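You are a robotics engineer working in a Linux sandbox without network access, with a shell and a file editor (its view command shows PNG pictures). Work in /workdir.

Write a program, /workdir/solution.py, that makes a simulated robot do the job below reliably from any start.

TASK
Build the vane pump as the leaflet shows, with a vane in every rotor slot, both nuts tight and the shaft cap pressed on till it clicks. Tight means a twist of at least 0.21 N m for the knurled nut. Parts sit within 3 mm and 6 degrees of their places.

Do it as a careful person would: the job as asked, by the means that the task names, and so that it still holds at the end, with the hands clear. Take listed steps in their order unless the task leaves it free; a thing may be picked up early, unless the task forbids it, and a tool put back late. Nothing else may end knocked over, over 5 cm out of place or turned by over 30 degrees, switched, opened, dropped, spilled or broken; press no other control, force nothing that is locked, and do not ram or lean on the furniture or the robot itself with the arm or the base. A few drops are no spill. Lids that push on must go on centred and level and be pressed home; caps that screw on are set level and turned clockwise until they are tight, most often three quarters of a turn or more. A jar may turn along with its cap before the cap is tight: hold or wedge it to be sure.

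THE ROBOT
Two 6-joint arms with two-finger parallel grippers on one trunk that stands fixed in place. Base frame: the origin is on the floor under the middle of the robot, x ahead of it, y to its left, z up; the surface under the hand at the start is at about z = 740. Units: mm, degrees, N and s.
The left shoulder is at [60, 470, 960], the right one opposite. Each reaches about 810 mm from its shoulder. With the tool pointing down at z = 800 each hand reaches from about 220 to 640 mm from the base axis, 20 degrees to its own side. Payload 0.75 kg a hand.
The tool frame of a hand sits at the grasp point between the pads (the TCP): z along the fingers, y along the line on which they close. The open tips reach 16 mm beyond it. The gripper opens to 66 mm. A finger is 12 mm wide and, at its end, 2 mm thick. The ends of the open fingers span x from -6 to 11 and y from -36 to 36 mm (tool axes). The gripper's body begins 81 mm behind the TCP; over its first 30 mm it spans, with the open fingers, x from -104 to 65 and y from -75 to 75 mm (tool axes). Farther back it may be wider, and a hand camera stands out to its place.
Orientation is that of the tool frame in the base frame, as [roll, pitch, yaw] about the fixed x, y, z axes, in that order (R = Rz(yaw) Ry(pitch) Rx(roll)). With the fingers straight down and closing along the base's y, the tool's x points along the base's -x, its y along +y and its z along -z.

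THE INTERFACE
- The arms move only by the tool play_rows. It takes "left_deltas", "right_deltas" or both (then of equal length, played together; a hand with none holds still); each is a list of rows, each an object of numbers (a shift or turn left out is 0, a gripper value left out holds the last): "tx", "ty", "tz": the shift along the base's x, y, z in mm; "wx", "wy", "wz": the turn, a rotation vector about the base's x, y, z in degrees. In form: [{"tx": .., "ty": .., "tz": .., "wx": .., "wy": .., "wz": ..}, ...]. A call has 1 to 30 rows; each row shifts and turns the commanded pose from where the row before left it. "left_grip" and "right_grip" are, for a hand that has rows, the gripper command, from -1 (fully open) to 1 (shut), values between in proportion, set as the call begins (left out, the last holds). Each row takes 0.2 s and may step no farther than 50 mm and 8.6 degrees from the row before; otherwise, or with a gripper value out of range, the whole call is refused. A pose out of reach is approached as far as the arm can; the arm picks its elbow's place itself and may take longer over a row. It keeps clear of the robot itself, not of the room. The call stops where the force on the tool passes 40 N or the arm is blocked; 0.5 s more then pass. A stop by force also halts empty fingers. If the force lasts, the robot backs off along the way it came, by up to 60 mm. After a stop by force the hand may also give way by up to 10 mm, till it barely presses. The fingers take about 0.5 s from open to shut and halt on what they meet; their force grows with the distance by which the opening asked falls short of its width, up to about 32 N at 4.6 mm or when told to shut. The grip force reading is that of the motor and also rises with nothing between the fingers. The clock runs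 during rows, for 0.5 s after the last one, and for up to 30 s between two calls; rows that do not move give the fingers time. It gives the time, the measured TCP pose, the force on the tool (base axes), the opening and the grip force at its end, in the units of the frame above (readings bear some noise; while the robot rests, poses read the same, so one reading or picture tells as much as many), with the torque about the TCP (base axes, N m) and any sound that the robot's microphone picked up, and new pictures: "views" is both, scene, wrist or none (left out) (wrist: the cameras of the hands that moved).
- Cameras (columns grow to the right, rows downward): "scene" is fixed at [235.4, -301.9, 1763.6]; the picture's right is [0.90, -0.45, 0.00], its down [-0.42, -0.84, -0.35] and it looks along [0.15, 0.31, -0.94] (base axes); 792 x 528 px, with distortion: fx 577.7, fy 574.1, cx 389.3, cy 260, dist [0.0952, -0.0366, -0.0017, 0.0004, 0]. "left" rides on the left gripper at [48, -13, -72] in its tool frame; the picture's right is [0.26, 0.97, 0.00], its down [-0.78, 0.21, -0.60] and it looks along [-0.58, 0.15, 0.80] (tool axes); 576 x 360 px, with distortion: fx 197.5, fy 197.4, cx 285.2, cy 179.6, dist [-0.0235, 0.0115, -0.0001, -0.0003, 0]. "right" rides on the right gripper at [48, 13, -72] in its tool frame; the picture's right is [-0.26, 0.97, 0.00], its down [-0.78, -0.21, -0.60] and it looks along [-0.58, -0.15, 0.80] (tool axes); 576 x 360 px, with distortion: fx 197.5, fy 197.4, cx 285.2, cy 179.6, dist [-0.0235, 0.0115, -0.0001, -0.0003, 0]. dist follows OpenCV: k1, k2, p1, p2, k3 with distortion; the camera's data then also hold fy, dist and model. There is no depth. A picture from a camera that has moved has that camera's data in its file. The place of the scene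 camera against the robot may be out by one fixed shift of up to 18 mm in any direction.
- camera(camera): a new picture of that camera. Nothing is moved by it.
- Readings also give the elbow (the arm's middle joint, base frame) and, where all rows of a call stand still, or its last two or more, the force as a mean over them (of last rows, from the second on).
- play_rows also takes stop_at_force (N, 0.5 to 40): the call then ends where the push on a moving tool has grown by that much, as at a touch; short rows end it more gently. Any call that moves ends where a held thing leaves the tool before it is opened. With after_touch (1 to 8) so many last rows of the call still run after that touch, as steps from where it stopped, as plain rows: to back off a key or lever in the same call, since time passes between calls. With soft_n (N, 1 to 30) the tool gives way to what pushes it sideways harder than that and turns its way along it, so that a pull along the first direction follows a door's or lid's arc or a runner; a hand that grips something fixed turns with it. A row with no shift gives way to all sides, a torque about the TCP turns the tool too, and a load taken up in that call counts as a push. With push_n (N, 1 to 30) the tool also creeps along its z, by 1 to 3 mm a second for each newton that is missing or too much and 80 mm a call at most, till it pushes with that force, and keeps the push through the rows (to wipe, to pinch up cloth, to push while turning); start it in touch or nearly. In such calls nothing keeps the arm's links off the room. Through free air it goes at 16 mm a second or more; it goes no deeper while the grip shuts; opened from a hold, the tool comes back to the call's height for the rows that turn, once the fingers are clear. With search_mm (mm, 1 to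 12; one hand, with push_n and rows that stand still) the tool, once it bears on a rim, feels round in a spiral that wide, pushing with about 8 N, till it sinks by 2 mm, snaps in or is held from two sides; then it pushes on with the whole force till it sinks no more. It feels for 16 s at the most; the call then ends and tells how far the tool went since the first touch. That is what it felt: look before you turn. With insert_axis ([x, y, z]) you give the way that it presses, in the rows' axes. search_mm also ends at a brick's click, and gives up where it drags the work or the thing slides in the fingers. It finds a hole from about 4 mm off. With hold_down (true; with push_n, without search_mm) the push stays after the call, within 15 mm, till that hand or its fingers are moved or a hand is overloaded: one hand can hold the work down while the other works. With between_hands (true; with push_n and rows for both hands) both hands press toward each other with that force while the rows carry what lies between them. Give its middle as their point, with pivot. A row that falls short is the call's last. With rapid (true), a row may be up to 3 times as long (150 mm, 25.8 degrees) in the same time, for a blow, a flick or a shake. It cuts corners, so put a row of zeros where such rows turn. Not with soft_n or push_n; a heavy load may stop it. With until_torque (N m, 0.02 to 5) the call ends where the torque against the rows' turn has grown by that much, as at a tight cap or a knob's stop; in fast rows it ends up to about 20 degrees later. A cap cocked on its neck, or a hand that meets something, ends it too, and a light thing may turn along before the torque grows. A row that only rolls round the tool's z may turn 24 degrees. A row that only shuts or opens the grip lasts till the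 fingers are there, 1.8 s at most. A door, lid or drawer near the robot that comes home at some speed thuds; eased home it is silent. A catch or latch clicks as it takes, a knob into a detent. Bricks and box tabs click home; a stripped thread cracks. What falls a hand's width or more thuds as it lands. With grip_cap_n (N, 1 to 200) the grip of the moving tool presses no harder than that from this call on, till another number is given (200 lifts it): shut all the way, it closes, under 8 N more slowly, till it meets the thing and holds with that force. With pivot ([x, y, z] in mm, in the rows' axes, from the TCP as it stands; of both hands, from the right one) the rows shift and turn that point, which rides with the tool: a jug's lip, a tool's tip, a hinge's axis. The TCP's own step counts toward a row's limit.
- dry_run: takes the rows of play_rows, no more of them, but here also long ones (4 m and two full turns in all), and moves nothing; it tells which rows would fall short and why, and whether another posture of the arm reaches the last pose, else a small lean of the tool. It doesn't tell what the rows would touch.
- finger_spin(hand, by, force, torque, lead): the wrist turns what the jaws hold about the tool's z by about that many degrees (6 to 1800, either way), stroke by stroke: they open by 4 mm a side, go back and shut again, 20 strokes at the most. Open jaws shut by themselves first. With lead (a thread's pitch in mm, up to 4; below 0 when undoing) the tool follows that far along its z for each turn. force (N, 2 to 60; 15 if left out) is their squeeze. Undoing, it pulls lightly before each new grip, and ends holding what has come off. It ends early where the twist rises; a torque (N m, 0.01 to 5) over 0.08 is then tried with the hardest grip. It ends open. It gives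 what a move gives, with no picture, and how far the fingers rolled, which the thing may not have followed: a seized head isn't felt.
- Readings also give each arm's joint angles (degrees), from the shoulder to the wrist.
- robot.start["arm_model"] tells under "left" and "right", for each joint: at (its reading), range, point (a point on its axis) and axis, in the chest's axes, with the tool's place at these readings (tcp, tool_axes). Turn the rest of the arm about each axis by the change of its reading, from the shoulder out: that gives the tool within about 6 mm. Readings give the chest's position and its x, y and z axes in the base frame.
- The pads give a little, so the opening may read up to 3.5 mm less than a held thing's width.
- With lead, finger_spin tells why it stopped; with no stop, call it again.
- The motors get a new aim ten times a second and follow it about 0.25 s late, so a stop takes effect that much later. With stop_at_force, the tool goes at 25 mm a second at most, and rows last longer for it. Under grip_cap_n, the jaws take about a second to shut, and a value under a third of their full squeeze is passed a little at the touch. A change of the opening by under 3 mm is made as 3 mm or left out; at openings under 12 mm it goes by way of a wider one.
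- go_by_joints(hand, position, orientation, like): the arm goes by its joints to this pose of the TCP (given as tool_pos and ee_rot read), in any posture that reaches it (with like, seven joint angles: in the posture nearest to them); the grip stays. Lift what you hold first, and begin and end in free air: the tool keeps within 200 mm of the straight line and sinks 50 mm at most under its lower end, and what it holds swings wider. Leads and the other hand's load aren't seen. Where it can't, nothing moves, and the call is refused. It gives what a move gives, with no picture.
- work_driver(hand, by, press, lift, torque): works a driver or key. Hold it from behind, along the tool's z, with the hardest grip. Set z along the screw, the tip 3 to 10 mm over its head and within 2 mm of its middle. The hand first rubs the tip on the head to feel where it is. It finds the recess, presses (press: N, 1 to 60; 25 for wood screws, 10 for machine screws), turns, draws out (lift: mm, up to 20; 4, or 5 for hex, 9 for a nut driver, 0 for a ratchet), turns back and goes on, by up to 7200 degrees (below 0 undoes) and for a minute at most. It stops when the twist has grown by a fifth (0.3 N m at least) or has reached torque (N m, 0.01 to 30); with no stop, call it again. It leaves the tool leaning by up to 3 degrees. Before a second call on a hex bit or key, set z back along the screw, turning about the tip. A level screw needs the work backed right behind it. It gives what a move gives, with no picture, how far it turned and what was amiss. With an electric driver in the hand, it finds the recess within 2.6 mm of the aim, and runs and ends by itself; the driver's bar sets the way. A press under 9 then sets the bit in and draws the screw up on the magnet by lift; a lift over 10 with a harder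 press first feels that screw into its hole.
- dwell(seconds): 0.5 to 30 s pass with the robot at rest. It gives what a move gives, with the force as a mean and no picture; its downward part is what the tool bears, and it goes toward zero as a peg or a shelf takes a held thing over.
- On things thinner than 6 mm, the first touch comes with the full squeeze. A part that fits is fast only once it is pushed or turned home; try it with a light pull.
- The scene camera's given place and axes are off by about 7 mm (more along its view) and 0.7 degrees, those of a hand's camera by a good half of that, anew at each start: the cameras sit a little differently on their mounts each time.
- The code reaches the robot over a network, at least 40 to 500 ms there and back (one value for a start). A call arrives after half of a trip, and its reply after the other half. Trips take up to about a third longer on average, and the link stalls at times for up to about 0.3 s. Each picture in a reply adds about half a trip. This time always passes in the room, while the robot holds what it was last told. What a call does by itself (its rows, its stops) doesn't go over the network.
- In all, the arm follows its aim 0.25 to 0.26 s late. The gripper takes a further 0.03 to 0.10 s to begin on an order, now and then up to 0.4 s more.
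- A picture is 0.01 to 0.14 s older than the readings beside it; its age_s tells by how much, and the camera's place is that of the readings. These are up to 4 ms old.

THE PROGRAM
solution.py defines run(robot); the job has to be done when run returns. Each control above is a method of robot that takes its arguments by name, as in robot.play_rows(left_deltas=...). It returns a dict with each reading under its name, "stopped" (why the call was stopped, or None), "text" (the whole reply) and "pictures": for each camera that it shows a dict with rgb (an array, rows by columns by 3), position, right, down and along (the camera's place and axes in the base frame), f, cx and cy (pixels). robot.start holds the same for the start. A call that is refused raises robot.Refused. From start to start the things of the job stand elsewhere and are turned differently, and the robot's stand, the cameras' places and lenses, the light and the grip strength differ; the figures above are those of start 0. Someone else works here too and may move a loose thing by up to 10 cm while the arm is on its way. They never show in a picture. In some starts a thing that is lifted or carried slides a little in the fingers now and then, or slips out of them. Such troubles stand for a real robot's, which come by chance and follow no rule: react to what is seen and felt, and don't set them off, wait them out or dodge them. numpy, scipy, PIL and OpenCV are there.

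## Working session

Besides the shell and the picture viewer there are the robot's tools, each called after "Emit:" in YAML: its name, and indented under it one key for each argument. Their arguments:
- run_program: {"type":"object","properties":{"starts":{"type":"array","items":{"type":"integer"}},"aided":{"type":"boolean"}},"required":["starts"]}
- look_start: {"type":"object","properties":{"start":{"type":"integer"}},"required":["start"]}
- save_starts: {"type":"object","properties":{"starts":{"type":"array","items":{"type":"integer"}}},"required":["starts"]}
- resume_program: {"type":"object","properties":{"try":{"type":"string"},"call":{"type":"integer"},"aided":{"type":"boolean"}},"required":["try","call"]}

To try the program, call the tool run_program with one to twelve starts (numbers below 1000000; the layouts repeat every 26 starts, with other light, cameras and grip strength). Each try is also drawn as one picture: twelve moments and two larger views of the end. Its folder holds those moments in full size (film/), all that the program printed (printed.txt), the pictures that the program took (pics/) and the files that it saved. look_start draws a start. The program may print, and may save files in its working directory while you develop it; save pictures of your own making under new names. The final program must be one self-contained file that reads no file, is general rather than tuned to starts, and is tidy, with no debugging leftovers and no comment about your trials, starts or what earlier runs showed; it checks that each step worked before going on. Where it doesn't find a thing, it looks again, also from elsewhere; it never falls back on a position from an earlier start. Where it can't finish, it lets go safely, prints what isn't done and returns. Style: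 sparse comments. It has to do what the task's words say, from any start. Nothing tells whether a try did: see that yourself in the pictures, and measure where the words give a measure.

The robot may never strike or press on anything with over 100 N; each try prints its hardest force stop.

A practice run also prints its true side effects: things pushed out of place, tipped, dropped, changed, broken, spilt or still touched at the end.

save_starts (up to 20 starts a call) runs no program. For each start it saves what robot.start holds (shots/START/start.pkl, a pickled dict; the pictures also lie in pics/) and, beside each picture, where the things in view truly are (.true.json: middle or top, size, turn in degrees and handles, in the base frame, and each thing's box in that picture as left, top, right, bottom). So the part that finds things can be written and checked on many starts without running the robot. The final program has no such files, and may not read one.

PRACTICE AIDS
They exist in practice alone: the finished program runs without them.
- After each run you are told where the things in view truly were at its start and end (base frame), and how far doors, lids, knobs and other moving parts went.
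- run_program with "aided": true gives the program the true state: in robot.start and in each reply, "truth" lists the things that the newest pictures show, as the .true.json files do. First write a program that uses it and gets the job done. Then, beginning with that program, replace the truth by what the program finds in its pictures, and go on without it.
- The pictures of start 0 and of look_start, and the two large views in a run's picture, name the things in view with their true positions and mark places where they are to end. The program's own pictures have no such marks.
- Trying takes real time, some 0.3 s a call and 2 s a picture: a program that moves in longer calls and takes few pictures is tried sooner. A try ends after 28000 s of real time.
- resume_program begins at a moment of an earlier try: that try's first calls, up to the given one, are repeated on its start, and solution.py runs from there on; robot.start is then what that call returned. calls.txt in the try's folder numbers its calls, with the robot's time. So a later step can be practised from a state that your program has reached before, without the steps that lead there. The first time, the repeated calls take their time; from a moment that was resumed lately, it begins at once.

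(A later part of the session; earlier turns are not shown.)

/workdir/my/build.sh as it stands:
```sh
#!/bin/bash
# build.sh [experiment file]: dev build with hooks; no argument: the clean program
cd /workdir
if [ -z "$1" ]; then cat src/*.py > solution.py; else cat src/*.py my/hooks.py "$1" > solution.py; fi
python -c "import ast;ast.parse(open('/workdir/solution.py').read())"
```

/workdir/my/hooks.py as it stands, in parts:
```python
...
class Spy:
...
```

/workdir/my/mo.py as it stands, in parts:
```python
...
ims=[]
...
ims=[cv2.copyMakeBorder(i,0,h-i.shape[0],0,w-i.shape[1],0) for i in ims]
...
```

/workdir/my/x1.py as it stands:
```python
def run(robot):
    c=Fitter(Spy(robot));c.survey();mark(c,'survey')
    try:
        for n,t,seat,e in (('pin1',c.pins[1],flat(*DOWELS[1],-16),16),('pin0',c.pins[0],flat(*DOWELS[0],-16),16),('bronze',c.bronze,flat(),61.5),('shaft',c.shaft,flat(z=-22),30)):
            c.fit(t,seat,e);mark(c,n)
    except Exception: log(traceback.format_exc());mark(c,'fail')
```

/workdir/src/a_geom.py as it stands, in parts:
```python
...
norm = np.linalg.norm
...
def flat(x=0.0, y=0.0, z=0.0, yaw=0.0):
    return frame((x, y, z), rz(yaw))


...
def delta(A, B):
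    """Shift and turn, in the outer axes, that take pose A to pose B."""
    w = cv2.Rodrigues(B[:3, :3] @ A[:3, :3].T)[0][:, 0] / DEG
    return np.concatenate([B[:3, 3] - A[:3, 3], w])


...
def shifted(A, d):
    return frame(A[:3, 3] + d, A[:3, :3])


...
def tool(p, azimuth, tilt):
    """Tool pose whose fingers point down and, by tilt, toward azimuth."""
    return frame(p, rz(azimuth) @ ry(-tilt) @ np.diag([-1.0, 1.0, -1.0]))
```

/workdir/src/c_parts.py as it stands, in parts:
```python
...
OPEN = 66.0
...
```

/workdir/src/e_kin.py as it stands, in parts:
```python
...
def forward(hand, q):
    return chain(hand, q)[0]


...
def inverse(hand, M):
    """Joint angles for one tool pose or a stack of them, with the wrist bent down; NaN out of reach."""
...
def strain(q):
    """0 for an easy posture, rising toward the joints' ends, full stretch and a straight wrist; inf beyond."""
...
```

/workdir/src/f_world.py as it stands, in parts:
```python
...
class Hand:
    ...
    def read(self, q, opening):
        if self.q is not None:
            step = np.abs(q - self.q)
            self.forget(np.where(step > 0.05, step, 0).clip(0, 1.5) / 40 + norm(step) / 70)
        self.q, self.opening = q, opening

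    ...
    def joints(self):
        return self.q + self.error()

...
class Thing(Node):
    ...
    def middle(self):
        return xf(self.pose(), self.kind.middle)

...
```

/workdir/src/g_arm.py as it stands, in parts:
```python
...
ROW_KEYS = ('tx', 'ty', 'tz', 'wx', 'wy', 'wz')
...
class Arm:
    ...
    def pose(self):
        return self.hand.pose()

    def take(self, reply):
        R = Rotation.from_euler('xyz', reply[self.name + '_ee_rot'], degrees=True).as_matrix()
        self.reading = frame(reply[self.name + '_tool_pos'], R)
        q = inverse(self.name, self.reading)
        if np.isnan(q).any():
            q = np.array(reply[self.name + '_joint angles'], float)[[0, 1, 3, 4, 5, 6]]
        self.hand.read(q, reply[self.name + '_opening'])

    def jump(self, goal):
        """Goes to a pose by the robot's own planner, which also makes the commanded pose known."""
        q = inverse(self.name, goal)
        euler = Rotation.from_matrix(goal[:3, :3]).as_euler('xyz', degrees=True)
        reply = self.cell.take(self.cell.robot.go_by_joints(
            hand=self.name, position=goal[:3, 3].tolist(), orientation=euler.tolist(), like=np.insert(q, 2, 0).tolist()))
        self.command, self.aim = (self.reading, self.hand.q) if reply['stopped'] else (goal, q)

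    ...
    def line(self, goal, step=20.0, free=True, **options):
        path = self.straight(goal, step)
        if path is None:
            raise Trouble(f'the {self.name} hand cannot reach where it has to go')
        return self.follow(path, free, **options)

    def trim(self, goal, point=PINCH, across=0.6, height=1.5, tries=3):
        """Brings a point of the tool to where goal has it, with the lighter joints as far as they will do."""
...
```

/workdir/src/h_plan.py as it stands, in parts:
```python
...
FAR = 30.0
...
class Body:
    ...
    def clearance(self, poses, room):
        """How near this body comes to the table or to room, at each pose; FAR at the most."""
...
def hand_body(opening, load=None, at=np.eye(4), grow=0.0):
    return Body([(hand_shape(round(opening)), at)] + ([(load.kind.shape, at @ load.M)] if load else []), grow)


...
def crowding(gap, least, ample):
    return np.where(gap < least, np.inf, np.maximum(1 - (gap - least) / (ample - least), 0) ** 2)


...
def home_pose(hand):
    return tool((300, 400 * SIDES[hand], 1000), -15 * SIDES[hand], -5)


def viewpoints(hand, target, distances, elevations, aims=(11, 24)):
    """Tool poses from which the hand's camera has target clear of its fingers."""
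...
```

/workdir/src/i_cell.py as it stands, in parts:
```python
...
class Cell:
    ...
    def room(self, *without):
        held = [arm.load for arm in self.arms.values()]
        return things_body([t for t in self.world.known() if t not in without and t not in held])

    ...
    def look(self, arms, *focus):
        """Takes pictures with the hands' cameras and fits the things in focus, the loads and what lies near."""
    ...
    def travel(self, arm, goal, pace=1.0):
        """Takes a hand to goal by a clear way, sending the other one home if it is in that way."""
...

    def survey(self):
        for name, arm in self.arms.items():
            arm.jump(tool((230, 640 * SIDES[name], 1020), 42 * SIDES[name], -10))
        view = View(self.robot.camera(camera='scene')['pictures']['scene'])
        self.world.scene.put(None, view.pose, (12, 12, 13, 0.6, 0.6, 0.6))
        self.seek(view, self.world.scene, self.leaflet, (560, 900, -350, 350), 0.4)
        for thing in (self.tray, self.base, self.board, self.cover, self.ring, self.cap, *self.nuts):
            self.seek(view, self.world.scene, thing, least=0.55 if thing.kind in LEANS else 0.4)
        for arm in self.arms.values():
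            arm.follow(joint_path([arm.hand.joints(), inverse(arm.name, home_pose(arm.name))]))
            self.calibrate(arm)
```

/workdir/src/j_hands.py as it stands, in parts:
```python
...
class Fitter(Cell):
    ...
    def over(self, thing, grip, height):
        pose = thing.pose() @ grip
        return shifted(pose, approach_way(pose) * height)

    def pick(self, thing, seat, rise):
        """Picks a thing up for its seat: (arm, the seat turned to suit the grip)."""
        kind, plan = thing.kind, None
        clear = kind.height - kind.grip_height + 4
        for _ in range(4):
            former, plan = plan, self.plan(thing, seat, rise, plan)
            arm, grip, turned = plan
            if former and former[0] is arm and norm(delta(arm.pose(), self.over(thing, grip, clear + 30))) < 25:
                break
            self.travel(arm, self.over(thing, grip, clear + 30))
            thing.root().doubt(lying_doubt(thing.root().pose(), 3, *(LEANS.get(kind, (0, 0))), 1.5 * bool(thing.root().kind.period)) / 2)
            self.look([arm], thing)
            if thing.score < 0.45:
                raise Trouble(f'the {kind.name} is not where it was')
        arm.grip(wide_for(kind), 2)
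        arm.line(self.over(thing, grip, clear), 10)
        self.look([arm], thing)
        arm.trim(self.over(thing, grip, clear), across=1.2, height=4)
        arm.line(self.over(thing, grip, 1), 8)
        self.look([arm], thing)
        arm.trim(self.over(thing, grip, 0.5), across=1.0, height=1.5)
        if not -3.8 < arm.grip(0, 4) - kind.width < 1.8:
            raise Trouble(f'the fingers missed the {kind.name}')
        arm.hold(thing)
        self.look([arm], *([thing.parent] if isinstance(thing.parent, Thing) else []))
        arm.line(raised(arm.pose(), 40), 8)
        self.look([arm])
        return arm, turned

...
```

```bash
cd /workdir; python - <<'E'
s=open('src/i_cell.py').read()
s=s.replace('''    def survey(self):''','''    def inspect(self, arm, target, distance):
        """Brings a hand's camera to look down on target; False if it has no such view."""
        views = viewpoints(arm.name, target, (distance, distance + 40), (50, 65, 80), (14,))
        q = inverse(arm.name, views)
        cost = strain(q) + np.nan_to_num(np.abs(q - arm.hand.joints())).max(1) / 100 + 0.6 * views[:, 2, 2]
        order = np.argsort(cost)[:min((cost < np.inf).sum(), 30)]
        if len(order):
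            cost[order] += 2 * crowding(hand_body(OPEN, arm.load).clearance(views[order], self.room()), 20, FAR)
        if not len(order) or cost[order].min() == np.inf:
            return False
        self.travel(arm, views[order[cost[order].argmin()]])
        return True

    def nearest(self, point):
        return self.arms['left' if point[1] > 0 else 'right']

    def survey(self):''')
s=s.rstrip('\n')+'''
        for thing in (self.board, self.base, self.tray):
            arm = self.nearest(thing.middle())
            self.inspect(arm, thing.middle(), 230)
            self.look([arm], thing)


'''
open('src/i_cell.py','w').write(s)
s=open('src/j_hands.py').read()
s=s.replace("""            if former and former[0] is arm and norm(delta(arm.pose(), self.over(thing, grip, clear + 30))) < 25:
                break
            self.travel(arm, self.over(thing, grip, clear + 30))
""","""            back = self.over(thing, grip, clear + 12) @ flat(8, 0, -35)
            if former and former[0] is arm and norm(delta(arm.pose(), back)) < 25:
                break
            self.travel(arm, back)
""")
s=s.replace("arm.line(self.over(thing, grip, clear), 10)\n","arm.line(self.over(thing, grip, clear + 2), 10)\n").replace("arm.trim(self.over(thing, grip, clear), across","arm.trim(self.over(thing, grip, clear + 2), across")
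open('src/j_hands.py','w').write(s)
E
my/build.sh my/x1.py
```

```text
(no output)
```

Emit:
run_program:
  starts: [0]
  aided: true

```text
start 0: the program ran to its end; ended at 357 s after 210 calls; force stops 0; side effects: none; picture: runs/014_start0/film.png
truly, at the start (base frame, mm): bronze wear plate middle [473.0, 201.0, 762.0], turned -84.0 degrees; cam ring middle [378.0, 190.0, 756.0], turned 20.0 degrees; steel port plate middle [576.0, 212.0, 762.0], turned -84.0 degrees; pump cover middle [380.0, 310.0, 755.0], turned 52.0 degrees; dowel pin middle [640.0, -207.0, 778.0], turned -101.0 degrees; dowel pin middle [632.0, -246.0, 778.0], turned -101.0 degrees; pump shaft middle [623.0, -295.0, 791.0], turned -101.0 degrees; slotted rotor middle [604.0, -363.0, 777.0], turned -101.0 degrees; pump vane middle [559.0, -192.0, 770.0], turned -11.0 degrees; pump vane middle [553.0, -227.0, 770.0], turned -11.0 degrees; pump vane middle [546.0, -262.0, 770.0], turned -11.0 degrees; pump vane middle [539.0, -298.0, 770.0], turned -11.0 degrees; pump vane middle [532.0, -333.0, 770.0], turned -11.0 degrees; pump vane middle [525.0, -368.0, 770.0], turned -11.0 degrees; knurled nut middle [455.0, -332.0, 751.0], turned -14.0 degrees; knurled nut middle [432.0, -153.0, 751.0], turned -11.0 degrees
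truly, at the end (base frame, mm): bronze wear plate middle [480.0, 0.0, 806.0], turned -90.0 degrees; cam ring middle [378.0, 190.0, 756.0], turned 20.0 degrees; steel port plate middle [576.0, 212.0, 762.0], turned -84.0 degrees; pump cover middle [380.0, 310.0, 755.0], turned 52.0 degrees; dowel pin middle [522.0, 58.0, 755.0], turned -152.0 degrees; dowel pin middle [467.0, -35.0, 818.0], turned -77.0 degrees; pump shaft middle [482.0, 2.0, 837.0], turned -65.0 degrees; slotted rotor middle [604.0, -363.0, 777.0], turned -101.0 degrees; pump vane middle [559.0, -192.0, 770.0], turned -11.0 degrees; pump vane middle [553.0, -227.0, 770.0], turned -11.0 degrees; pump vane middle [546.0, -262.0, 770.0], turned -11.0 degrees; pump vane middle [539.0, -298.0, 770.0], turned -11.0 degrees; pump vane middle [532.0, -333.0, 770.0], turned -11.0 degrees; pump vane middle [525.0, -368.0, 770.0], turned -11.0 degrees; knurled nut middle [455.0, -332.0, 751.0], turned -14.0 degrees; knurled nut middle [432.0, -153.0, 751.0], turned -11.0 degrees
```

```bash
cd /workdir; cut -c1-170 runs/014_start0/log.txt | tail -n +10 | head -120
```

```text
  34.2 look 1 l[10.4 10.4 1.5] board:0.84/289
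  37.4  mv l 8  [449 76 930] miss [-0.4 -0.7 0.5] 0.2 Fz 0
  38.3 look 2 l[-2.8 -3.9 -5.8] body:0.67/214
  41.8  mv r 12  [547 -307 936] miss [-1.5 -3.9 -3] 0.3 Fz -2
  42.7 look 3 r[0.5 -2.8 -1.1] tray:0.49/189
  42.7 === checkpoint survey call 21 cpu 4
  45.3  mv r 4  [610 -250 870] miss [0.3 0.2 0] 0.2 Fz -0
  46.2 look 4 r[-1.5 0.7 2] tray:0.76/103 pin:0.65/21
  48.0  grip r 24 -> 23.8 [0.9 0.7 0.1]
  49.9  mv r 5  [629 -249 830] miss [-1 0.6 0.9] 0.3 Fz 1
  50.8 look 5 r[-0.1 0.3 0] tray:0.76/85 pin:0.66/30
  52.1  mv r 1  [630 -248 831] miss [0.5 -1.1 0] 0.1 Fz 1
  53.1  mv r 1  [630 -248 831] miss [-0.1 0.5 -0.1] 0.1 Fz 1
  54.6  mv r 3  [630 -248 807] miss [-2.1 -0.7 -2.8] 0.4 Fz 1
  55.5 look 6 r[0 0.3 0.1] tray:0.82/84 pin:0.65/37
  56.8  mv r 1  [630 -248 807] miss [0.8 -0.6 -3.2] 0.4 Fz 2
  57.9  mv r 1  [630 -248 807] miss [2 0.7 0.7] 0.4 Fz 1
  58.8  mv r 1  [630 -248 807] miss [0.2 0.4 1.7] 0.2 Fz 1
  60.4  grip r 0 -> 4.5 [0.2 0.1 0.1]
  61.3 look 7 r[0.2 0.2 0.3] pin:0.62/21 held [19.6 -0.5 54.6] t1.1 inB [252 148 -42.5 -10.5]
  63.7  mv r 6  [631 -247 849] miss [1.3 0.8 -1.2] 0.1 Fz -5
  64.6 look 8 r[0 -0.3 -0.2] pin:0.53/32 held [19.4 -0.6 54.7] t1.0 inB [250.9 149.9 -3.5 -10.7]
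  68.1  mv l 12  [300 400 1000] miss [2.6 -1 -1] 0.3 Fz 1
  72.4  mv r 16  [472 -30 880] miss [-1.5 0.8 -1.2] 0.4 Fz -1
  73.3 look 9 r[6.6 2.1 -7.9] body:0.64/248 pin:0.53/32 held [19.5 -0.6 54.7] t1.2 inB [27.9 -6.7 18.3 9.9]
  80.3  mv l 24  [462 54 847] miss [-0.6 -2.5 0.9] 0.3 Fz 3
  81.2 look 10 r[0 1 -0.3] l[1 -1 -3.4] body:0.64/470 pin:0.61/62 held [19.6 -0.5 54.2] t1.6 inB [27.6 -6.3 18.5 9.7]
  83.0  mv r 2  [472 -32 862] miss [1.4 1.1 1.7] 0.4 Fz -2
  84.0 look 11 r[0.7 0.6 -0.7] l[0 0.2 0.1] body:0.63/453 pin:0.55/61 held [19.8 -0.5 54] t0.5 inB [33.8 -11.9 11.2 10]
  85.7  mv r 2  [472 -31 855] miss [-0.6 -0.2 -4.9] 0.4 Fz 3
  86.5 look 12 r[0.1 0.6 0.3] l[0.1 0 0] body:0.62/427 pin:0.56/54 held [20.1 -0.4 53.9] t0.7 inB [35.5 -14 -1.1 10]
  88.0  mv r 1  [472 -30 855] miss [1.4 1.8 4.1] 0.5 Fz -0
  89.1  mv r 1  [472 -30 855] miss [2.1 -0.1 1.9] 0.4 Fz 2
  90.0  mv r 1  [473 -30 856] miss [-0.2 -1.2 -1.7] 0.3 Fz 1
  90.9 look 13 r[0.1 0.7 -0.3] l[0 -0.1 0.1] body:0.65/438 pin:0.57/63 held [20 -0.4 53.9] t0.7 inB [36.2 -13.1 2.1 9.7]
  92.2  mv r 1  [472 -30 854] miss [-0.9 0.3 -0.6] 0.5 Fz 1
  93.1  mv r 1  [472 -30 854] miss [-0.4 -0.1 -0.4] 0.3 Fz 1
  94.0  mv r 1  [472 -30 854] miss [-0.6 -0.2 -0.3] 0.2 Fz 1
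  94.8 look 14 r[0.1 0.1 0] l[-0.1 0 -0.1] body:0.64/436 pin:0.55/64 held [19.8 -0.3 54] t0.4 inB [35.2 -13.5 1.5 10.1]
  96.8  mv r 3 c [472 -30 846] miss [0.2 0.3 0.9] 0.4 Fz 4
  96.8    off [0.3 0 10.6 0 -0.4 0.2]
  97.6 look 15 r[0.3 0.4 0.3] l[0 0 0] body:0.65/426 pin:0.53/50 held [20 -0.3 53.9] t0.4 inB [35.2 -12.8 -5.4 10.3]
  97.6    off [0.2 0.2 10.6 -0.1 -0.5 0.3]
  99.3  mv r 3 c [472 -30 839] miss [0.6 0.5 1.4] 0.3 Fz 9
  99.3    off [-0.2 0.7 4.1 0.2 0 -0.1]
 100.2 look 16 r[0.3 0.6 -0.1] l[0 0 0] body:0.66/418 pin:0.49/42 held [20.6 -0.2 53.6] t0.4 inB [34.5 -12.6 -11.9 9.9]
 100.2    off [-0.4 0.5 4.1 -0.3 -0.1 -0.1]
 102.1  mv r 3 c [472 -30 832] miss [2.1 1.8 7.3] 0.6 Fz 14
 102.1    off [-1.3 2.6 3.4 0.5 0 0.2]
 103.0 look 17 r[0.2 0 0.1] l[-0.1 -0.1 0.1] body:0.66/425 pin:0.56/23 held [20.6 -0.2 53.5] t0.2 inB [33.3 -10.3 -12.3 10.2]
 103.0    off [-1.2 3 3.7 0.4 -0.1 0.2]
 104.7  mv r 3 c p1.5 [472 -30 832] miss [2.2 1.8 6.8] 0.7 Fz 15
 104.7    off [-1.5 2.9 2.8 0.6 0.2 0]
 105.6 look 18 r[0.4 0.1 -0.1] l[0 0.1 -0.1] body:0.67/426 pin:0.42/26 held [20.5 -0.3 53.4] t0.7 inB [33.1 -9.9 -13.3 10]
 105.6    off [-1.4 3.4 2.7 0.7 0.2 0]
 107.3  mv r 3 c p3 [472 -30 832] miss [2.4 1 5.2] 0.7 Fz 14
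 107.3    off [-0.8 3 1.2 0.6 0.3 0.1]
 108.2 look 19 r[-0.2 0.2 -0.1] l[0 0.1 0] body:0.66/423 pin:0.43/24 held [20.6 -0.3 53.5] t0.5 inB [33.5 -10.5 -15 10.1]
 108.2    off [-1 2.8 1 0.5 0.2 0.1]
 109.7  mv r 2 c [472 -30 832] miss [2.2 1.4 5] 0.6 Fz 12
 109.7    off [-1.3 2.9 1 0.5 0.3 0.1]
 110.5 look 20 r[0 0.1 0] l[0 0 0] body:0.66/423 pin:0.45/25 held [20.8 -0.4 53.6] t0.5 inB [33.3 -10.3 -15.2 10.1]
 110.5    off [-1.2 2.9 0.8 0.5 0.2 0.1]
 112.0  mv r 2 c p1.5 [472 -30 832] miss [2.2 1.4 4.8] 0.8 Fz 14
 112.0    off [-1.3 3 0.9 0.6 0.4 0.1]
 113.0 look 21 r[0.1 0 -0.2] l[0 0.1 0] body:0.67/421 pin:0.49/26 held [20.9 -0.4 53.8] t0.7 inB [33.2 -10.3 -15.5 10.1]
 113.0    off [-1.3 3 0.5 0.7 0.3 0.1]
 114.4  mv r 2 c p3 [472 -30 832] miss [2 0.9 4.1] 0.5 Fz 14
 114.4    off [-0.7 2.4 0.1 0.4 0.2 -0.2]
 115.3 look 22 r[0.2 0.1 0] l[0 0 0] body:0.67/425 pin:0.47/42 held [22.7 -0.3 52.8] t1.5 inB [34.8 -12.6 -15.6 9.8]
 115.3    off [-0.2 0.4 0.4 -1.3 -0.4 -0.2]
 116.6  mv r 1 c [474 -29 836] miss [0 0.2 0.1] 0.1 Fz 9
 118.1  grip r 15 -> 14.7 [-2.7 -1.9 -4.1]
 120.2  mv r 6  [471 -31 875] miss [-0.7 -0.3 0.6] 0.3 Fz -5
 121.1 look 23 r[-0.3 -0.3 -2.5] l[0 0.1 -0.2] body:0.64/932 pin:0.48/122
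 121.1    seated [0.1 -0.1 1.2 -0.2 0.1 0]
 121.1 === checkpoint pin1 call 74 cpu 10
 130.1  mv r 19  [607 -202 862] miss [-1.3 -1.6 -2.2] 0.6 Fz 2
 131.0 look 24 r[0.1 -4.1 6.9] tray:0.56/76 pin:0.67/13
 132.5  grip r 24 -> 23.7 [0.1 0.5 -0.3]
 134.6  mv r 6  [629 -206 824] miss [0.8 1.2 2.3] 0.3 Fz 4
 135.5 look 25 r[0.1 0.4 0.3] tray:0.60/109 pin:0.59/18
 136.8  mv r 1  [629 -206 824] miss [-1.2 -1.5 -1.4] 0.8 Fz 2
 137.7  mv r 1  [629 -206 823] miss [-1.1 -0.5 -1.8] 0.6 Fz 3
 138.5  mv r 1  [629 -206 823] miss [-0.9 -0.2 -1.2] 0.5 Fz 2
 140.0  mv r 3  [629 -206 801] miss [-0.5 -0.5 -1.9] 0.5 Fz 3
 140.9 look 26 r[0.7 0 0.5] tray:0.65/121 pin:0.54/26
 142.4  mv r 1  [629 -206 800] miss [-0.8 0 0.5] 0.3 Fz -5
 144.3  grip r 0 -> 4.3 [-0.7 0.4 0.6]
 145.2 look 27 r[0.1 0.1 0] pin:0.75/13 held [-31 -0.1 42.9] t1.7 inB [212.7 156 -43.1 -10.7]
 147.5  mv r 6  [628 -205 842] miss [-2 -1 -5.1] 1.1 Fz -4
 148.4 look 28 r[-0.2 -0.9 -0.1] pin:0.69/14 held [-30.7 -0.1 43.3] t1.6 inB [215.2 153.3 -8.2 -10.9]
 154.3  mv l 21  [300 400 1000] miss [-0.6 0 -2.1] 0.5 Fz 1
 168.0  mv r 41  [499 28 874] miss [-3.9 -0.5 -2.2] 0.6 Fz 3
 168.9 look 29 r[-0.3 3 -3.4] body:0.79/28 pin:0.65/13 held [-30.8 0.2 43.6] t0.4 inB [-37.4 9.3 19.4 90.2]
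 174.6  mv l 22  [413 53 847] miss [0.3 -0.8 3.6] 0.3 Fz 3
 175.5 look 30 r[-0.2 0.2 -0.5] l[-1.7 -1.8 -2.6] body:0.81/242 pin:0.71/31 held [-30.3 -0.2 45.7] t1.6 inB [-39.8 8.5 14.6 90.2]
 176.9  mv r 1  [499 27 858] miss [-1 -0.9 -1.1] 0.5 Fz 1
 177.8 look 31 r[-0.7 -0.2 1.6] l[-0.1 0.1 0] body:0.79/267 pin:0.78/27 held [-30.5 -0.1 46.4] t0.4 inB [-34 11.4 10.4 90.2]
 179.5  mv r 2  [500 27 852] miss [0.1 0.5 1.4] 0.3 Fz 2
 180.4 look 32 r[0.2 0 -0.3] l[0 0.2 0.3] body:0.77/270 pin:0.69/12 held [-30.6 0 46.5] t0.2 inB [-35.4 13.6 4.6 89.9]
 181.9  mv r 1  [499 28 853] miss [0.7 0.3 -1.5] 0.3 Fz 2
 182.7  mv r 1  [500 28 851] miss [0.6 0 -0.1] 0.3 Fz 1
 183.6  mv r 1  [500 28 851] miss [0.6 0 -0.2] 0.3 Fz 2
 184.5 look 33 r[0.2 0 -0.2] l[-0.1 0 0] body:0.76/270 pin:0.76/13 held [-30.7 0 46.6] t0.5 inB [-34.9 14 1.8 90]
 185.8  mv r 1  [500 28 851] miss [0.2 0.1 0.9] 0.1 Fz 1
 186.7 look 34 r[0 0.1 -0.2] l[-0.1 0 0] body:0.76/269 pin:0.69/13 held [-30.9 0.1 46.7] t0.5 inB [-35.3 13.3 2.4 90]
 188.6  mv r 3 c [500 27 843] miss [1.7 0.4 4.4] 0.5 Fz 6
 188.6    off [2 0.6 15 0.4 -0.2 -0.2]
 189.6 look 35 r[0.1 0.1 -0.1] l[0 -0.2 0] body:0.76/270 pin:0.77/12 held [-31 0.1 46.8] t0.5 inB [-35.7 14.9 -1.3 89.7]
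 189.6    off [1.9 0.7 14.7 0.4 0 -0.3]
 191.3  mv r 3 c [500 27 840] miss [2.4 0.8 7.9] 0.8 Fz 9
 191.3    off [2.7 1.4 14.7 0.6 -0.2 -0.4]
 192.2 look 36 r[0 0.2 -0.3] l[0 0 -0.1] body:0.75/271 pin:0.82/12 held [-31.3 0.1 46.8] t0.6 inB [-36.6 15.8 -1.7 89.6]
 192.2    off [2.8 1.6 14.3 0.5 -0.4 -0.4]
 193.9  mv r 3 c p1.5 [500 27 840] miss [2.6 1.3 7.7] 1.1 Fz 12
 193.9    off [3 2.1 14.2 0.9 -0.4 -0.5]
 194.7 look 37 r[-0.2 0.3 0] l[0 0 -0.1] body:0.76/266 pin:0.83/27 held [-31.8 0.1 46.9] t0.5 inB [-37.3 15.6 -2.4 89.6]
 194.7    off [2.6 2.3 13.6 0.4 -0.5 -0.4]
 196.6  mv r 3 c p3 [500 27 839] miss [2.4 1.5 7.7] 1.0 Fz 13
```

```bash
cd /workdir; cut -c1-170 runs/014_start0/log.txt | tail -n +130 | grep -v ' off ' | awk '{ if ($2=="mv" && $4==1 && $5!="c") next; print}' | cut -c3-150 | head -110
```

```text
97.5 look 38 r[-0.3 0.1 -0.1] l[0 0 -0.1] body:0.77/269 pin:0.86/27 held [-32 0.1 47] t0.8 inB [-37.3 15.3 -2.8 89.6]
99.1  mv r 1 c [502 29 847] miss [-0.6 0 0.3] 0.5 Fz 5
00.5  grip r 15 -> 15.3 [-0.7 -0.6 -3.9]
02.6  mv r 6  [501 28 886] miss [1.5 0 -1.2] 0.5 Fz -5
03.5 look 39 r[2.6 -0.4 -2.7] l[-0.1 -0.2 -0.1] body:0.74/633 pin:0.39/26
03.5    seated [-0.2 -0.1 -4.7 0.2 -0.3 0]
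03.5 === checkpoint pin0 call 118 cpu 16
13.8  mv l 38  [475 234 826] miss [-0.8 0.9 -2.3] 0.2 Fz 2
14.7 look 40 l[0 0.8 1.7] board:0.69/135 bronze:0.78/215
16.2  grip l 66.0 -> 65.8 [0.1 -0.3 -0.1]
18.2  mv l 5  [478 210 790] miss [-0.3 -0.1 0.4] 0.2 Fz 2
19.1 look 41 l[-0.4 -0.3 0.8] board:0.58/120 bronze:0.73/248
20.4  mv l 2  [478 209 777] miss [-0.5 -0.5 2.8] 0.3 Fz 3
21.3 look 42 l[0.2 -0.1 0] board:0.56/114 bronze:0.67/290
26.1  grip l 0 -> 57.8 [0.9 0.3 0]
27.0 look 43 l[-0.1 0 0.2] bronze:0.72/302 held [4.8 0 17.1] t0.6 inB [-200.8 -9.1 -37.6 5.3]
29.3  mv l 6  [477 210 815] miss [-3.7 2.5 -7] 1.1 Fz -9
30.2 look 44 l[0 0.4 0.2] bronze:0.66/301 held [4.8 0.1 17.2] t0.3 inB [-204 -13.3 -4.4 4.9]
35.1  mv r 19  [300 -400 1000] miss [2.2 -0.7 1.8] 0.8 Fz 2
38.7  mv l 13  [487 9 901] miss [-5.1 2.3 -1.4] 0.4 Fz -4
39.6 look 45 l[-0.4 -1.9 -3.8] body:0.60/33 bronze:0.73/300 held [4.8 0 17.3] t1.0 inB [-0.2 -5.1 82.5 -0.1]
44.6  mv r 19  [349 -8 901] miss [-3.9 2.6 -1.7] 0.4 Fz 2
45.4 look 46 l[-0.4 -0.3 -0.5] r[8.9 -1.3 -0.5] body:0.61/209 bronze:0.72/349 held [4.8 0 17.3] t1.0 inB [-0.3 -4.5 82.5 -0.1]
47.2  mv l 2  [486 9 884] miss [0 2 -5] 0.6 Fz -1
48.0 look 47 l[0.5 -0.1 0.4] r[-0.1 -0.2 -0.3] body:0.62/208 bronze:0.70/375 held [4.8 0 17.3] t0.7 inB [-2.4 0 66.6 -0.2]
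50.5 look 48 l[-0.1 -0.1 0.3] r[0 0 -0.3] body:0.62/204 bronze:0.70/376 held [4.8 0 17.4] t0.0 inB [-1.1 1 63.8 -0.2]
53.9 look 49 l[0 0.1 -0.4] r[-0.1 0 -0.4] body:0.63/207 bronze:0.70/375 held [4.8 0 17.3] t0.3 inB [-0.5 0.2 65.4 -0.3]
55.8  mv l 3 c [486 8 870] miss [-0.1 -1.1 1] 0.3 Fz 4
56.7 look 50 l[0.1 -0.6 0.3] r[0 0 0.1] body:0.65/200 bronze:0.65/377 held [4.7 0 17.3] t0.7 inB [1.6 -0.2 58.4 -0.2]
58.6  mv l 3 c [486 8 862] miss [-0.7 -1.9 1.6] 0.9 Fz 4
59.5 look 51 l[0.2 0.7 -0.1] r[0 -0.1 -0.1] body:0.61/226 bronze:0.00/0 held [4.7 0 17.3] t0.3 inB [0.9 -0.4 51.9 -0.9]
61.2  mv l 3 c [486 8 856] miss [-0.1 -1 7.5] 1.1 Fz 11
62.1 look 52 l[0 0 0.2] r[0 0.1 -0.1] body:0.61/226 bronze:0.00/0 held [4.7 0 17.3] t0.1 inB [0.9 -0.3 51.7 -1]
63.8  mv l 3 c p1.5 [486 8 856] miss [0 -0.7 7.7] 1.1 Fz 15
64.7 look 53 l[-0.1 -0.2 0.2] r[-0.1 0.2 -0.1] body:0.62/230 bronze:0.00/0 held [4.7 0 17.3] t0.3 inB [0.9 -0.3 51.5 -1.1]
66.5  mv l 3 c p3 [487 8 856] miss [-0.3 -0.9 7.7] 1.3 Fz 19
67.4 look 54 l[0.1 0.1 -0.1] r[0 -0.2 0] body:0.62/230 bronze:0.00/0 held [4.7 0 17.3] t0.3 inB [0.8 -0.4 51.1 -1.2]
68.7  mv l 1 c [486 7 863] miss [-0.3 0 -0.1] 0.3 Fz 6
70.2  grip l 66.0 -> 66.0 [0 0 -0.2]
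72.0  mv l 5  [486 7 896] miss [1.6 -0.7 3.3] 0.4 Fz -5
72.9 look 55 l[0 0 0] r[0 0.2 0.1] body:0.66/274 bronze:0.32/220
72.9    seated [0.1 0.1 0.3 0.7 -0.1 0.8]
72.9 === checkpoint bronze call 159 cpu 21
79.9  mv r 26  [600 -310 898] miss [-2.5 0.5 -3.4] 0.5 Fz 1
80.7 look 56 r[-2.6 2.1 4.2] tray:0.76/82 shaft:0.53/45
82.4  grip r 29.6 -> 29.2 [0.3 0.2 0]
84.5  mv r 6  [621 -300 862] miss [0.5 2.2 -0.3] 0.3 Fz 2
85.4 look 57 r[-0.2 0.4 0.6] tray:0.75/93 shaft:0.47/63
88.4  mv r 4  [621 -301 833] miss [-1.4 -0.7 -0.6] 0.4 Fz 3
89.2 look 58 r[-0.8 0 1.4] tray:0.74/107 shaft:0.51/72
94.3  grip r 0 -> 10.7 [0 -0.1 -0.1]
95.2 look 59 r[-0.1 0 0.1] shaft:0.61/67 held [43.1 1.3 75.3] t1.4 inB [302.5 136.7 -49.5 -11.1]
97.5  mv r 6  [620 -301 871] miss [0.3 -0.1 0.5] 0.3 Fz -6
98.4 look 60 r[-0.1 0.2 -0.3] shaft:0.48/87 held [42.9 1.3 75.5] t1.3 inB [302.6 137.4 -9.2 -11]
03.1  mv l 18  [300 400 1000] miss [2.5 0.2 1.8] 0.4 Fz 1
07.0  mv r 14  [485 1 917] miss [3 8.7 28.6] 3.6 Fz 19
07.9 look 61 r[0 0 0] body:0.00/0 shaft:0.00/0 held [42.9 1.3 75.5] t3.7 inB [-13.4 8 63.5 10.4]
14.1  mv l 22  [455 84 855] miss [-1.2 -1.8 -2.6] 0.5 Fz 3
14.9 look 62 r[0 0 0] l[0.2 -2.8 -3] body:0.55/161 shaft:0.00/0 held [42.9 1.3 75.5] t3.6 inB [-11.7 8.3 62.4 10.3]
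17.5  mv r 6  [485 0 900] miss [7.6 8.4 41.6] 5.4 Fz 24
18.4 look 63 r[0 0 0] l[0.1 -0.2 -0.4] body:0.54/161 shaft:0.00/0 held [42.9 1.3 75.5] t5.1 inB [-14.5 12.3 59.9 9.6]
22.1  mv r 13  [485 1 893] miss [1.7 2.8 11.2] 1.7 Fz 18
22.9 look 64 r[0 0 0] l[0 0 0] body:0.58/158 shaft:0.00/0 held [42.9 1.3 75.5] t1.3 inB [-3.7 3.3 22.4 10.1]
25.8  mv r 2  [485 1 893] miss [2.4 2.6 8.5] 1.3 Fz 16
27.8 look 65 r[0 0 0] l[0 0.1 0] body:0.56/160 shaft:0.54/45 held [44.1 1.4 74.6] t1.0 inB [-1.6 -2.5 15.2 9.8]
31.8 look 66 r[0 0 0] l[0 0.2 -0.1] body:0.60/131 shaft:0.00/0 held [44.1 1.4 74.6] t1.3 inB [2 -4 -2.8 10.1]
33.6  mv r 3  [485 1 892] miss [-3.3 -0.5 -13.6] 1.1 Fz -5
36.0  mv r 2  [485 1 892] miss [-3.4 -1.4 -10] 1.3 Fz -2
37.5  mv r 3 c [485 1 874] miss [-0.5 1.3 0.8] 0.3 Fz 14
38.4 look 67 r[0 0 0] l[0.1 0.2 -0.2] body:0.58/146 shaft:0.00/0 held [44.1 1.4 74.6] t0.2 inB [-1.5 -0.1 -6.7 10.3]
40.1  mv r 3 c [485 1 867] miss [-0.3 2 -2.2] 0.6 Fz 8
41.0 look 68 r[0 0 0] l[0.2 0.2 0] body:0.57/143 shaft:0.43/21 held [42.9 1.3 75.4] t0.9 inB [-0.8 -1.5 -20.8 10.2]
42.7  mv r 2 c [485 1 855] miss [-1.5 1.2 1.1] 0.4 Fz 16
43.6 look 69 r[0 0 0] l[0 0 0] body:0.59/140 shaft:0.56/13 held [42.5 1.3 75.6] t0.5 inB [-1.7 -1.5 -25.8 10.3]
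44.9  mv r 1 c [485 1 856] miss [-1.9 1.4 0.1] 0.3 Fz 14
45.7 look 70 r[0 0 0] l[-0.3 -0.1 0] body:0.58/139 shaft:0.58/12 held [42.3 1.3 75.7] t0.3 inB [-1.9 -2.1 -25.8 10.3]
47.2  mv r 1 c p1.5 [485 1 856] miss [-2.4 1.6 0] 0.3 Fz 17
48.1 look 71 r[0 0 0] l[0 0.1 0] body:0.59/139 shaft:0.57/13 held [42.1 1.2 75.8] t0.5 inB [-2.3 -2.4 -25.8 10.2]
49.6  mv r 2 c p3 [485 1 855] miss [-2.5 1.9 0.1] 0.1 Fz 20
50.5 look 72 r[0 0 0] l[0 0 0.2] body:0.60/139 shaft:0.57/13 held [41.6 1.2 76.1] t0.5 inB [-2.5 -2.4 -26.2 10.1]
51.8  mv r 1 c [482 3 855] miss [0 0.2 0.4] 0.3 Fz 13
53.2  grip r 20.6 -> 20.8 [-1.7 -2.8 -15.1]
55.5  mv r 7  [481 1 890] miss [-3.3 -3.2 -13.4] 1.6 Fz -5
56.4 look 73 r[0 0 0] l[0.1 0.2 -0.2] body:0.60/292 shaft:0.57/49
56.4    seated [-0.1 0.2 -2.5 -0.7 -0.2 0]
56.4 === checkpoint shaft call 210 cpu 27
```

```bash
cd /workdir; cat my/mo.py; cat > my/crop.py <<'E'
# crop.py run out cols names... : zoomed crops of overlays around the overlay dots' centre
import sys,cv2,numpy as np
d,cols=sys.argv[1],int(sys.argv[2]);ims=[]
for n in sys.argv[3:]:
    im=cv2.imread(f'/workdir/runs/{d}/ov/{n}.jpg');ims.append(cv2.resize(im,None,fx=.6,fy=.6,interpolation=cv2.INTER_AREA))
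while len(ims)%cols: ims.append(ims[0]*0)
cv2.imwrite('/workdir/my/a.png',np.vstack([np.hstack(ims[i:i+cols]) for i in range(0,len(ims),cols)]))
E
rm -f my/a.png; python my/crop.py 014_start0 2 014r 014l 023r 023l 036r 036l
```

```text
import sys,cv2,numpy as np
# usage: mo.py out cols scale rot files...
out,cols,sc,rot=sys.argv[1],int(sys.argv[2]),float(sys.argv[3]),int(sys.argv[4])
ims=[]
for f in sys.argv[5:]:
    crop=None
    if ':' in f: f,c=f.split(':');crop=list(map(int,c.split(',')))
    im=cv2.imread(f)
    if crop: im=im[crop[1]:crop[3],crop[0]:crop[2]]
    if rot: im=im[::-1,::-1]
    im=cv2.resize(im,None,fx=sc,fy=sc,interpolation=cv2.INTER_CUBIC)
    cv2.putText(im,f.split('/')[-1][:-4],(4,16),0,.5,(0,255,255),1)
    ims.append(im)
h=max(i.shape[0] for i in ims);w=max(i.shape[1] for i in ims)
ims=[cv2.copyMakeBorder(i,0,h-i.shape[0],0,w-i.shape[1],0) for i in ims]
while len(ims)%cols: ims.append(np.zeros_like(ims[0]))
cv2.imwrite(out,np.vstack([np.hstack(ims[i:i+cols]) for i in range(0,len(ims),cols)]))
```

View /workdir/my/a.png

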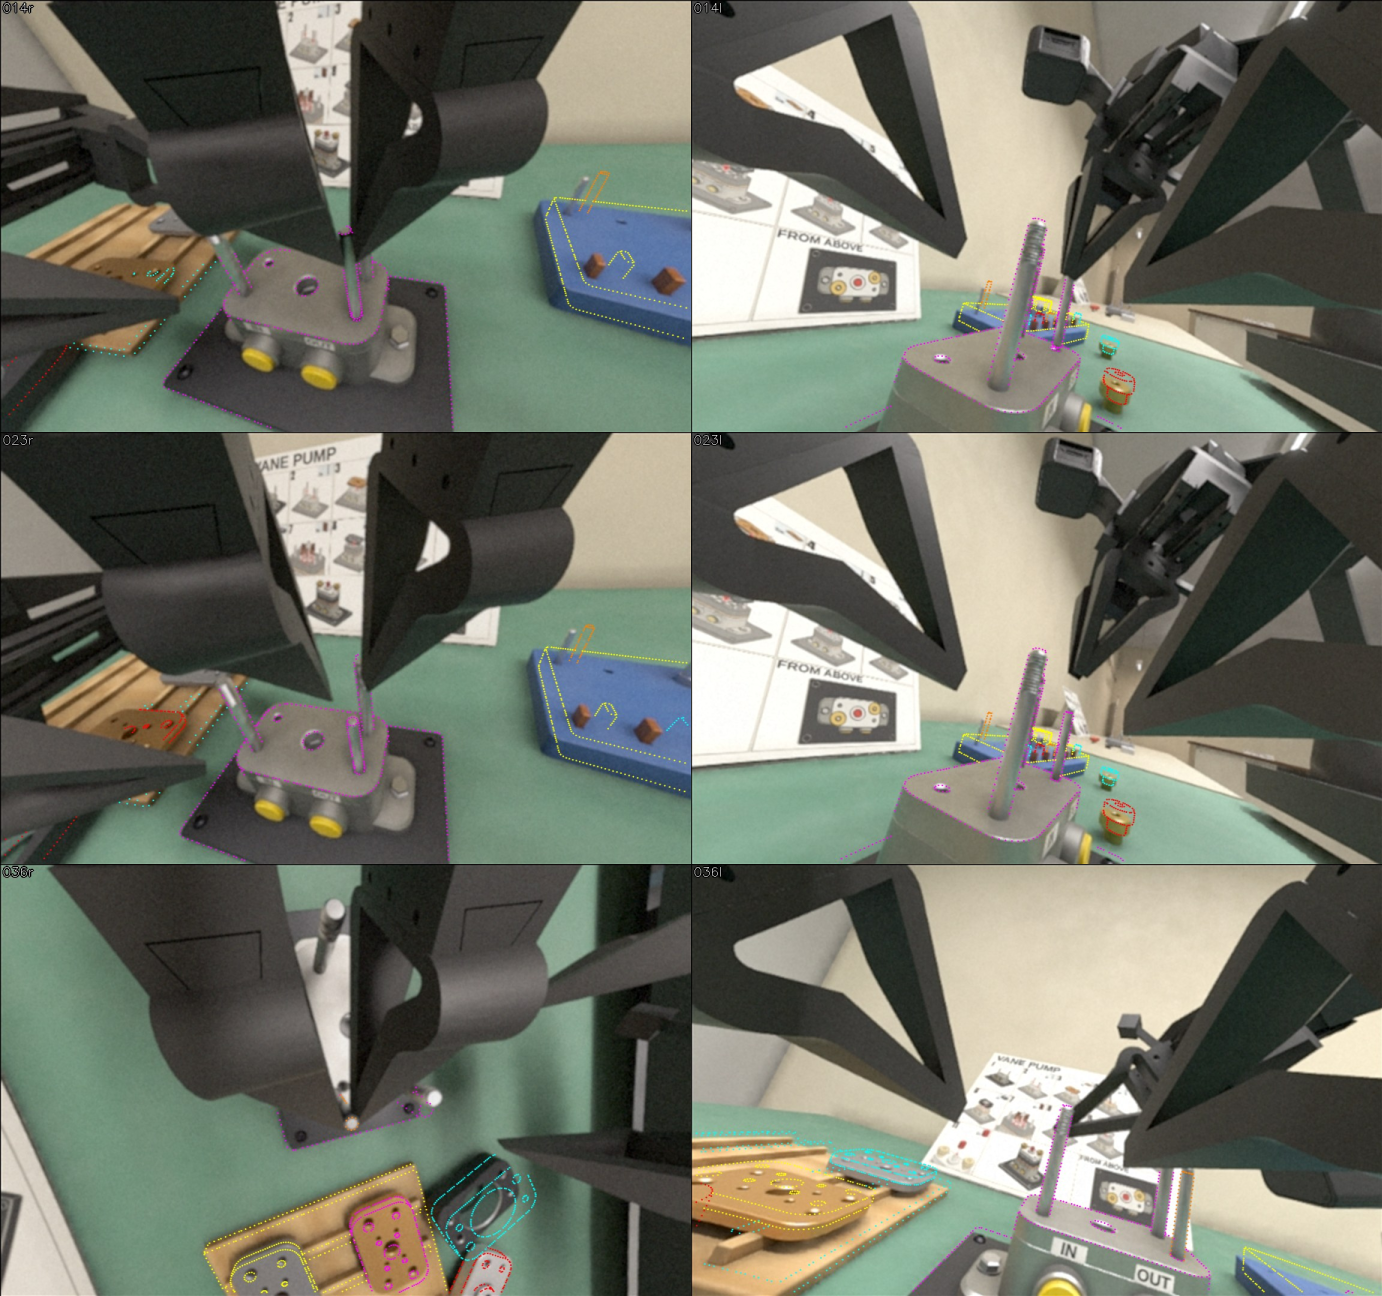

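```bash
cd /workdir; rm -f my/a.png; python my/crop.py 014_start0 2 051l 051r 055l 055r 061r 073l
```

```text
(no output)
```

View /workdir/my/a.png

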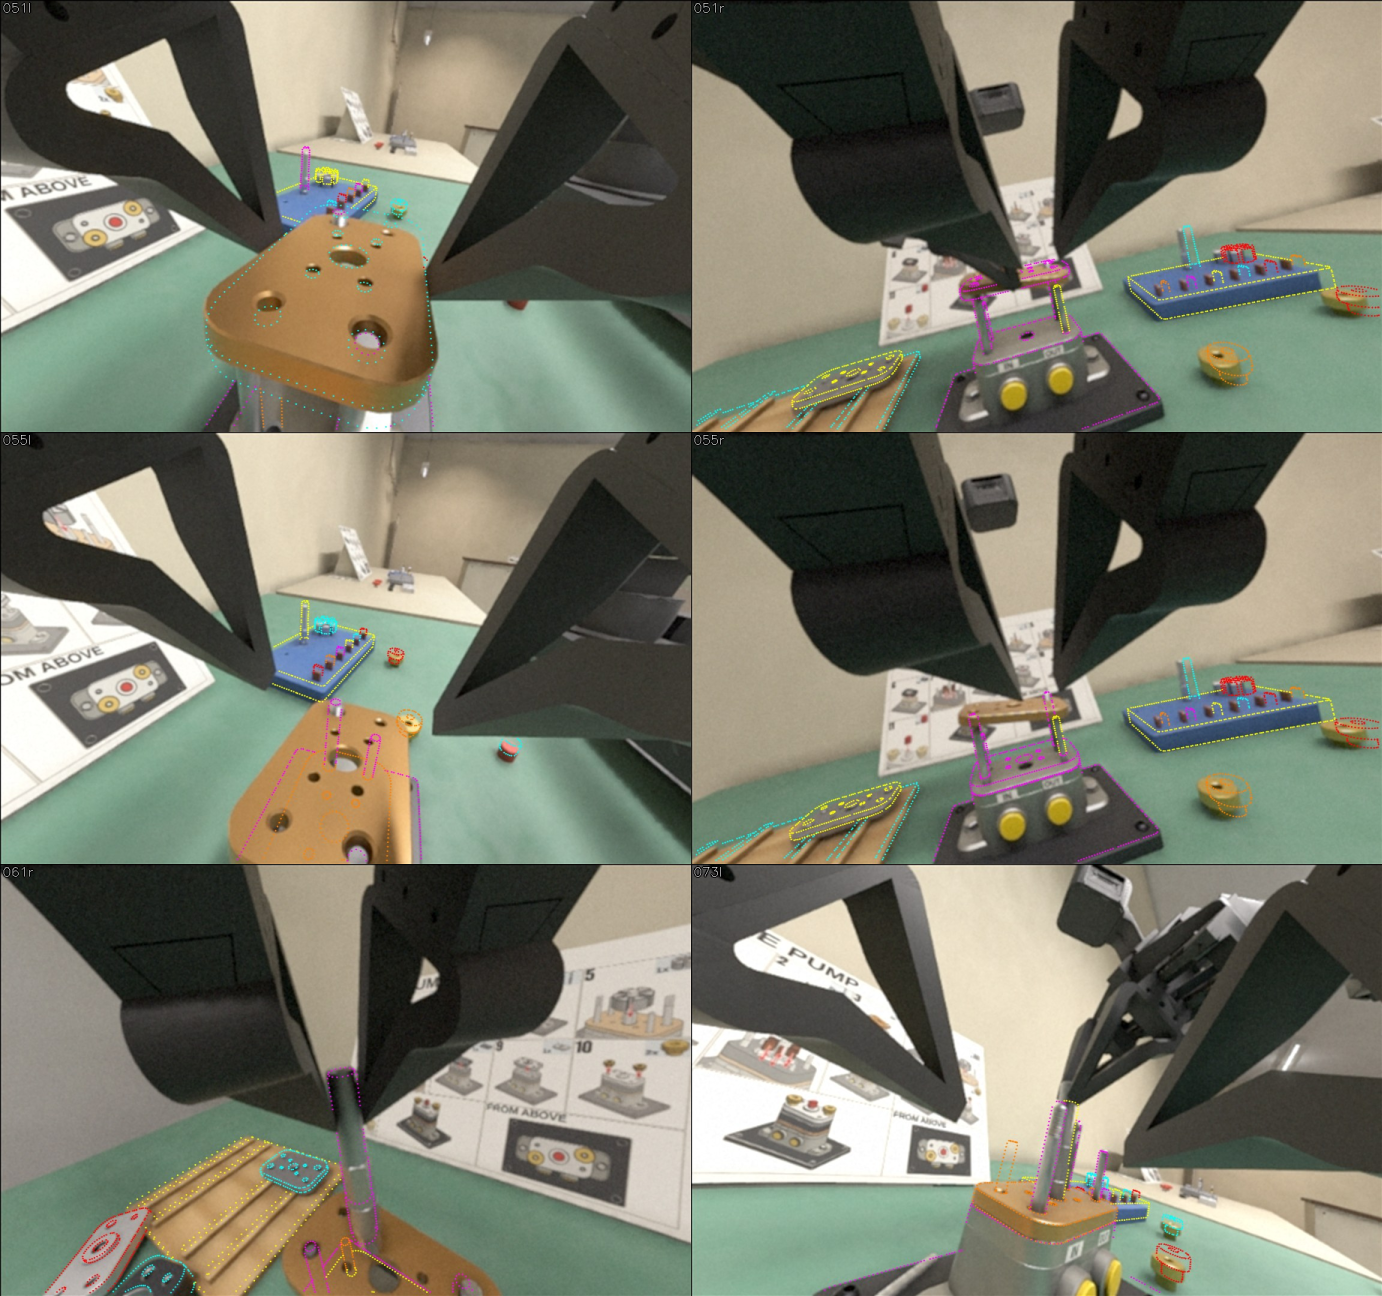

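```bash
cd /workdir; cat > my/x_noise.py <<'E'
def run(robot):
    c=Cell(Spy(robot));R=[];rng=np.random.default_rng(1)
    arm=c.arms['right'];c.arms['left'].jump(home_pose('left'))
    G=tool((470,-30,880),35,25);arm.jump(G);q0=inverse('right',G);at=G
    def go(tag,goals,tail=3):
        nonlocal at
        rows=[]
        for g in goals: rows.append(dict(zip(ROW_KEYS,delta(at,g).tolist())));at=g
        r=robot.play_rows(right_deltas=rows+[{}]*tail);c.take(r)
        R.append((tag,at,arm.reading.copy(),{k:v for k,v in r.items() if k.startswith('right')}))
    go('w',[G],8)
    for k in range(50): go('cart',[shifted(G,rng.normal(size=3)*(2,2,3))])
    for k in range(50): go('joint',[forward('right',q0+rng.normal(size=6)*(.4,1,.7,.7,.7,.7))])
    for j in (0,3,4):
        for d in list(range(1,9))+list(range(7,-9,-1)): go('step%d'%j,[forward('right',q0+np.eye(6)[j]*d*(.05 if j==0 else .1))],2)
    pickle.dump(R,open('noise.pkl','wb'))
E
my/build.sh my/x_noise.py
```

```text
(no output)
```

Emit:
run_program:
  starts: [0]

```text
start 0: the program ran to its end; ended at 246 s after 175 calls; force stops 0; side effects: none; picture: runs/015_start0/film.png
truly, at the start (base frame, mm): bronze wear plate middle [473.0, 201.0, 762.0], turned -84.0 degrees; cam ring middle [378.0, 190.0, 756.0], turned 20.0 degrees; steel port plate middle [576.0, 212.0, 762.0], turned -84.0 degrees; pump cover middle [380.0, 310.0, 755.0], turned 52.0 degrees; dowel pin middle [640.0, -207.0, 778.0], turned -101.0 degrees; dowel pin middle [632.0, -246.0, 778.0], turned -101.0 degrees; pump shaft middle [623.0, -295.0, 791.0], turned -101.0 degrees; slotted rotor middle [604.0, -363.0, 777.0], turned -101.0 degrees; pump vane middle [559.0, -192.0, 770.0], turned -11.0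 degrees; pump vane middle [553.0, -227.0, 770.0], turned -11.0 degrees; pump vane middle [546.0, -262.0, 770.0], turned -11.0 degrees; pump vane middle [539.0, -298.0, 770.0], turned -11.0 degrees; pump vane middle [532.0, -333.0, 770.0], turned -11.0 degrees; pump vane middle [525.0, -368.0, 770.0], turned -11.0 degrees; knurled nut middle [455.0, -332.0, 751.0], turned -14.0 degrees; knurled nut middle [432.0, -153.0, 751.0], turned -11.0 degrees
truly, at the end (base frame, mm): bronze wear plate middle [473.0, 201.0, 762.0], turned -84.0 degrees; cam ring middle [378.0, 190.0, 756.0], turned 20.0 degrees; steel port plate middle [576.0, 212.0, 762.0], turned -84.0 degrees; pump cover middle [380.0, 310.0, 755.0], turned 52.0 degrees; dowel pin middle [640.0, -207.0, 778.0], turned -101.0 degrees; dowel pin middle [632.0, -246.0, 778.0], turned -101.0 degrees; pump shaft middle [623.0, -295.0, 791.0], turned -101.0 degrees; slotted rotor middle [604.0, -363.0, 777.0], turned -101.0 degrees; pump vane middle [559.0, -192.0, 770.0], turned -11.0 degrees; pump vane middle [553.0, -227.0, 770.0], turned -11.0 degrees; pump vane middle [546.0, -262.0, 770.0], turned -11.0 degrees; pump vane middle [539.0, -298.0, 770.0], turned -11.0 degrees; pump vane middle [532.0, -333.0, 770.0], turned -11.0 degrees; pump vane middle [525.0, -368.0, 770.0], turned -11.0 degrees; knurled nut middle [455.0, -332.0, 751.0], turned -14.0 degrees; knurled nut middle [432.0, -153.0, 751.0], turned -11.0 degrees
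```

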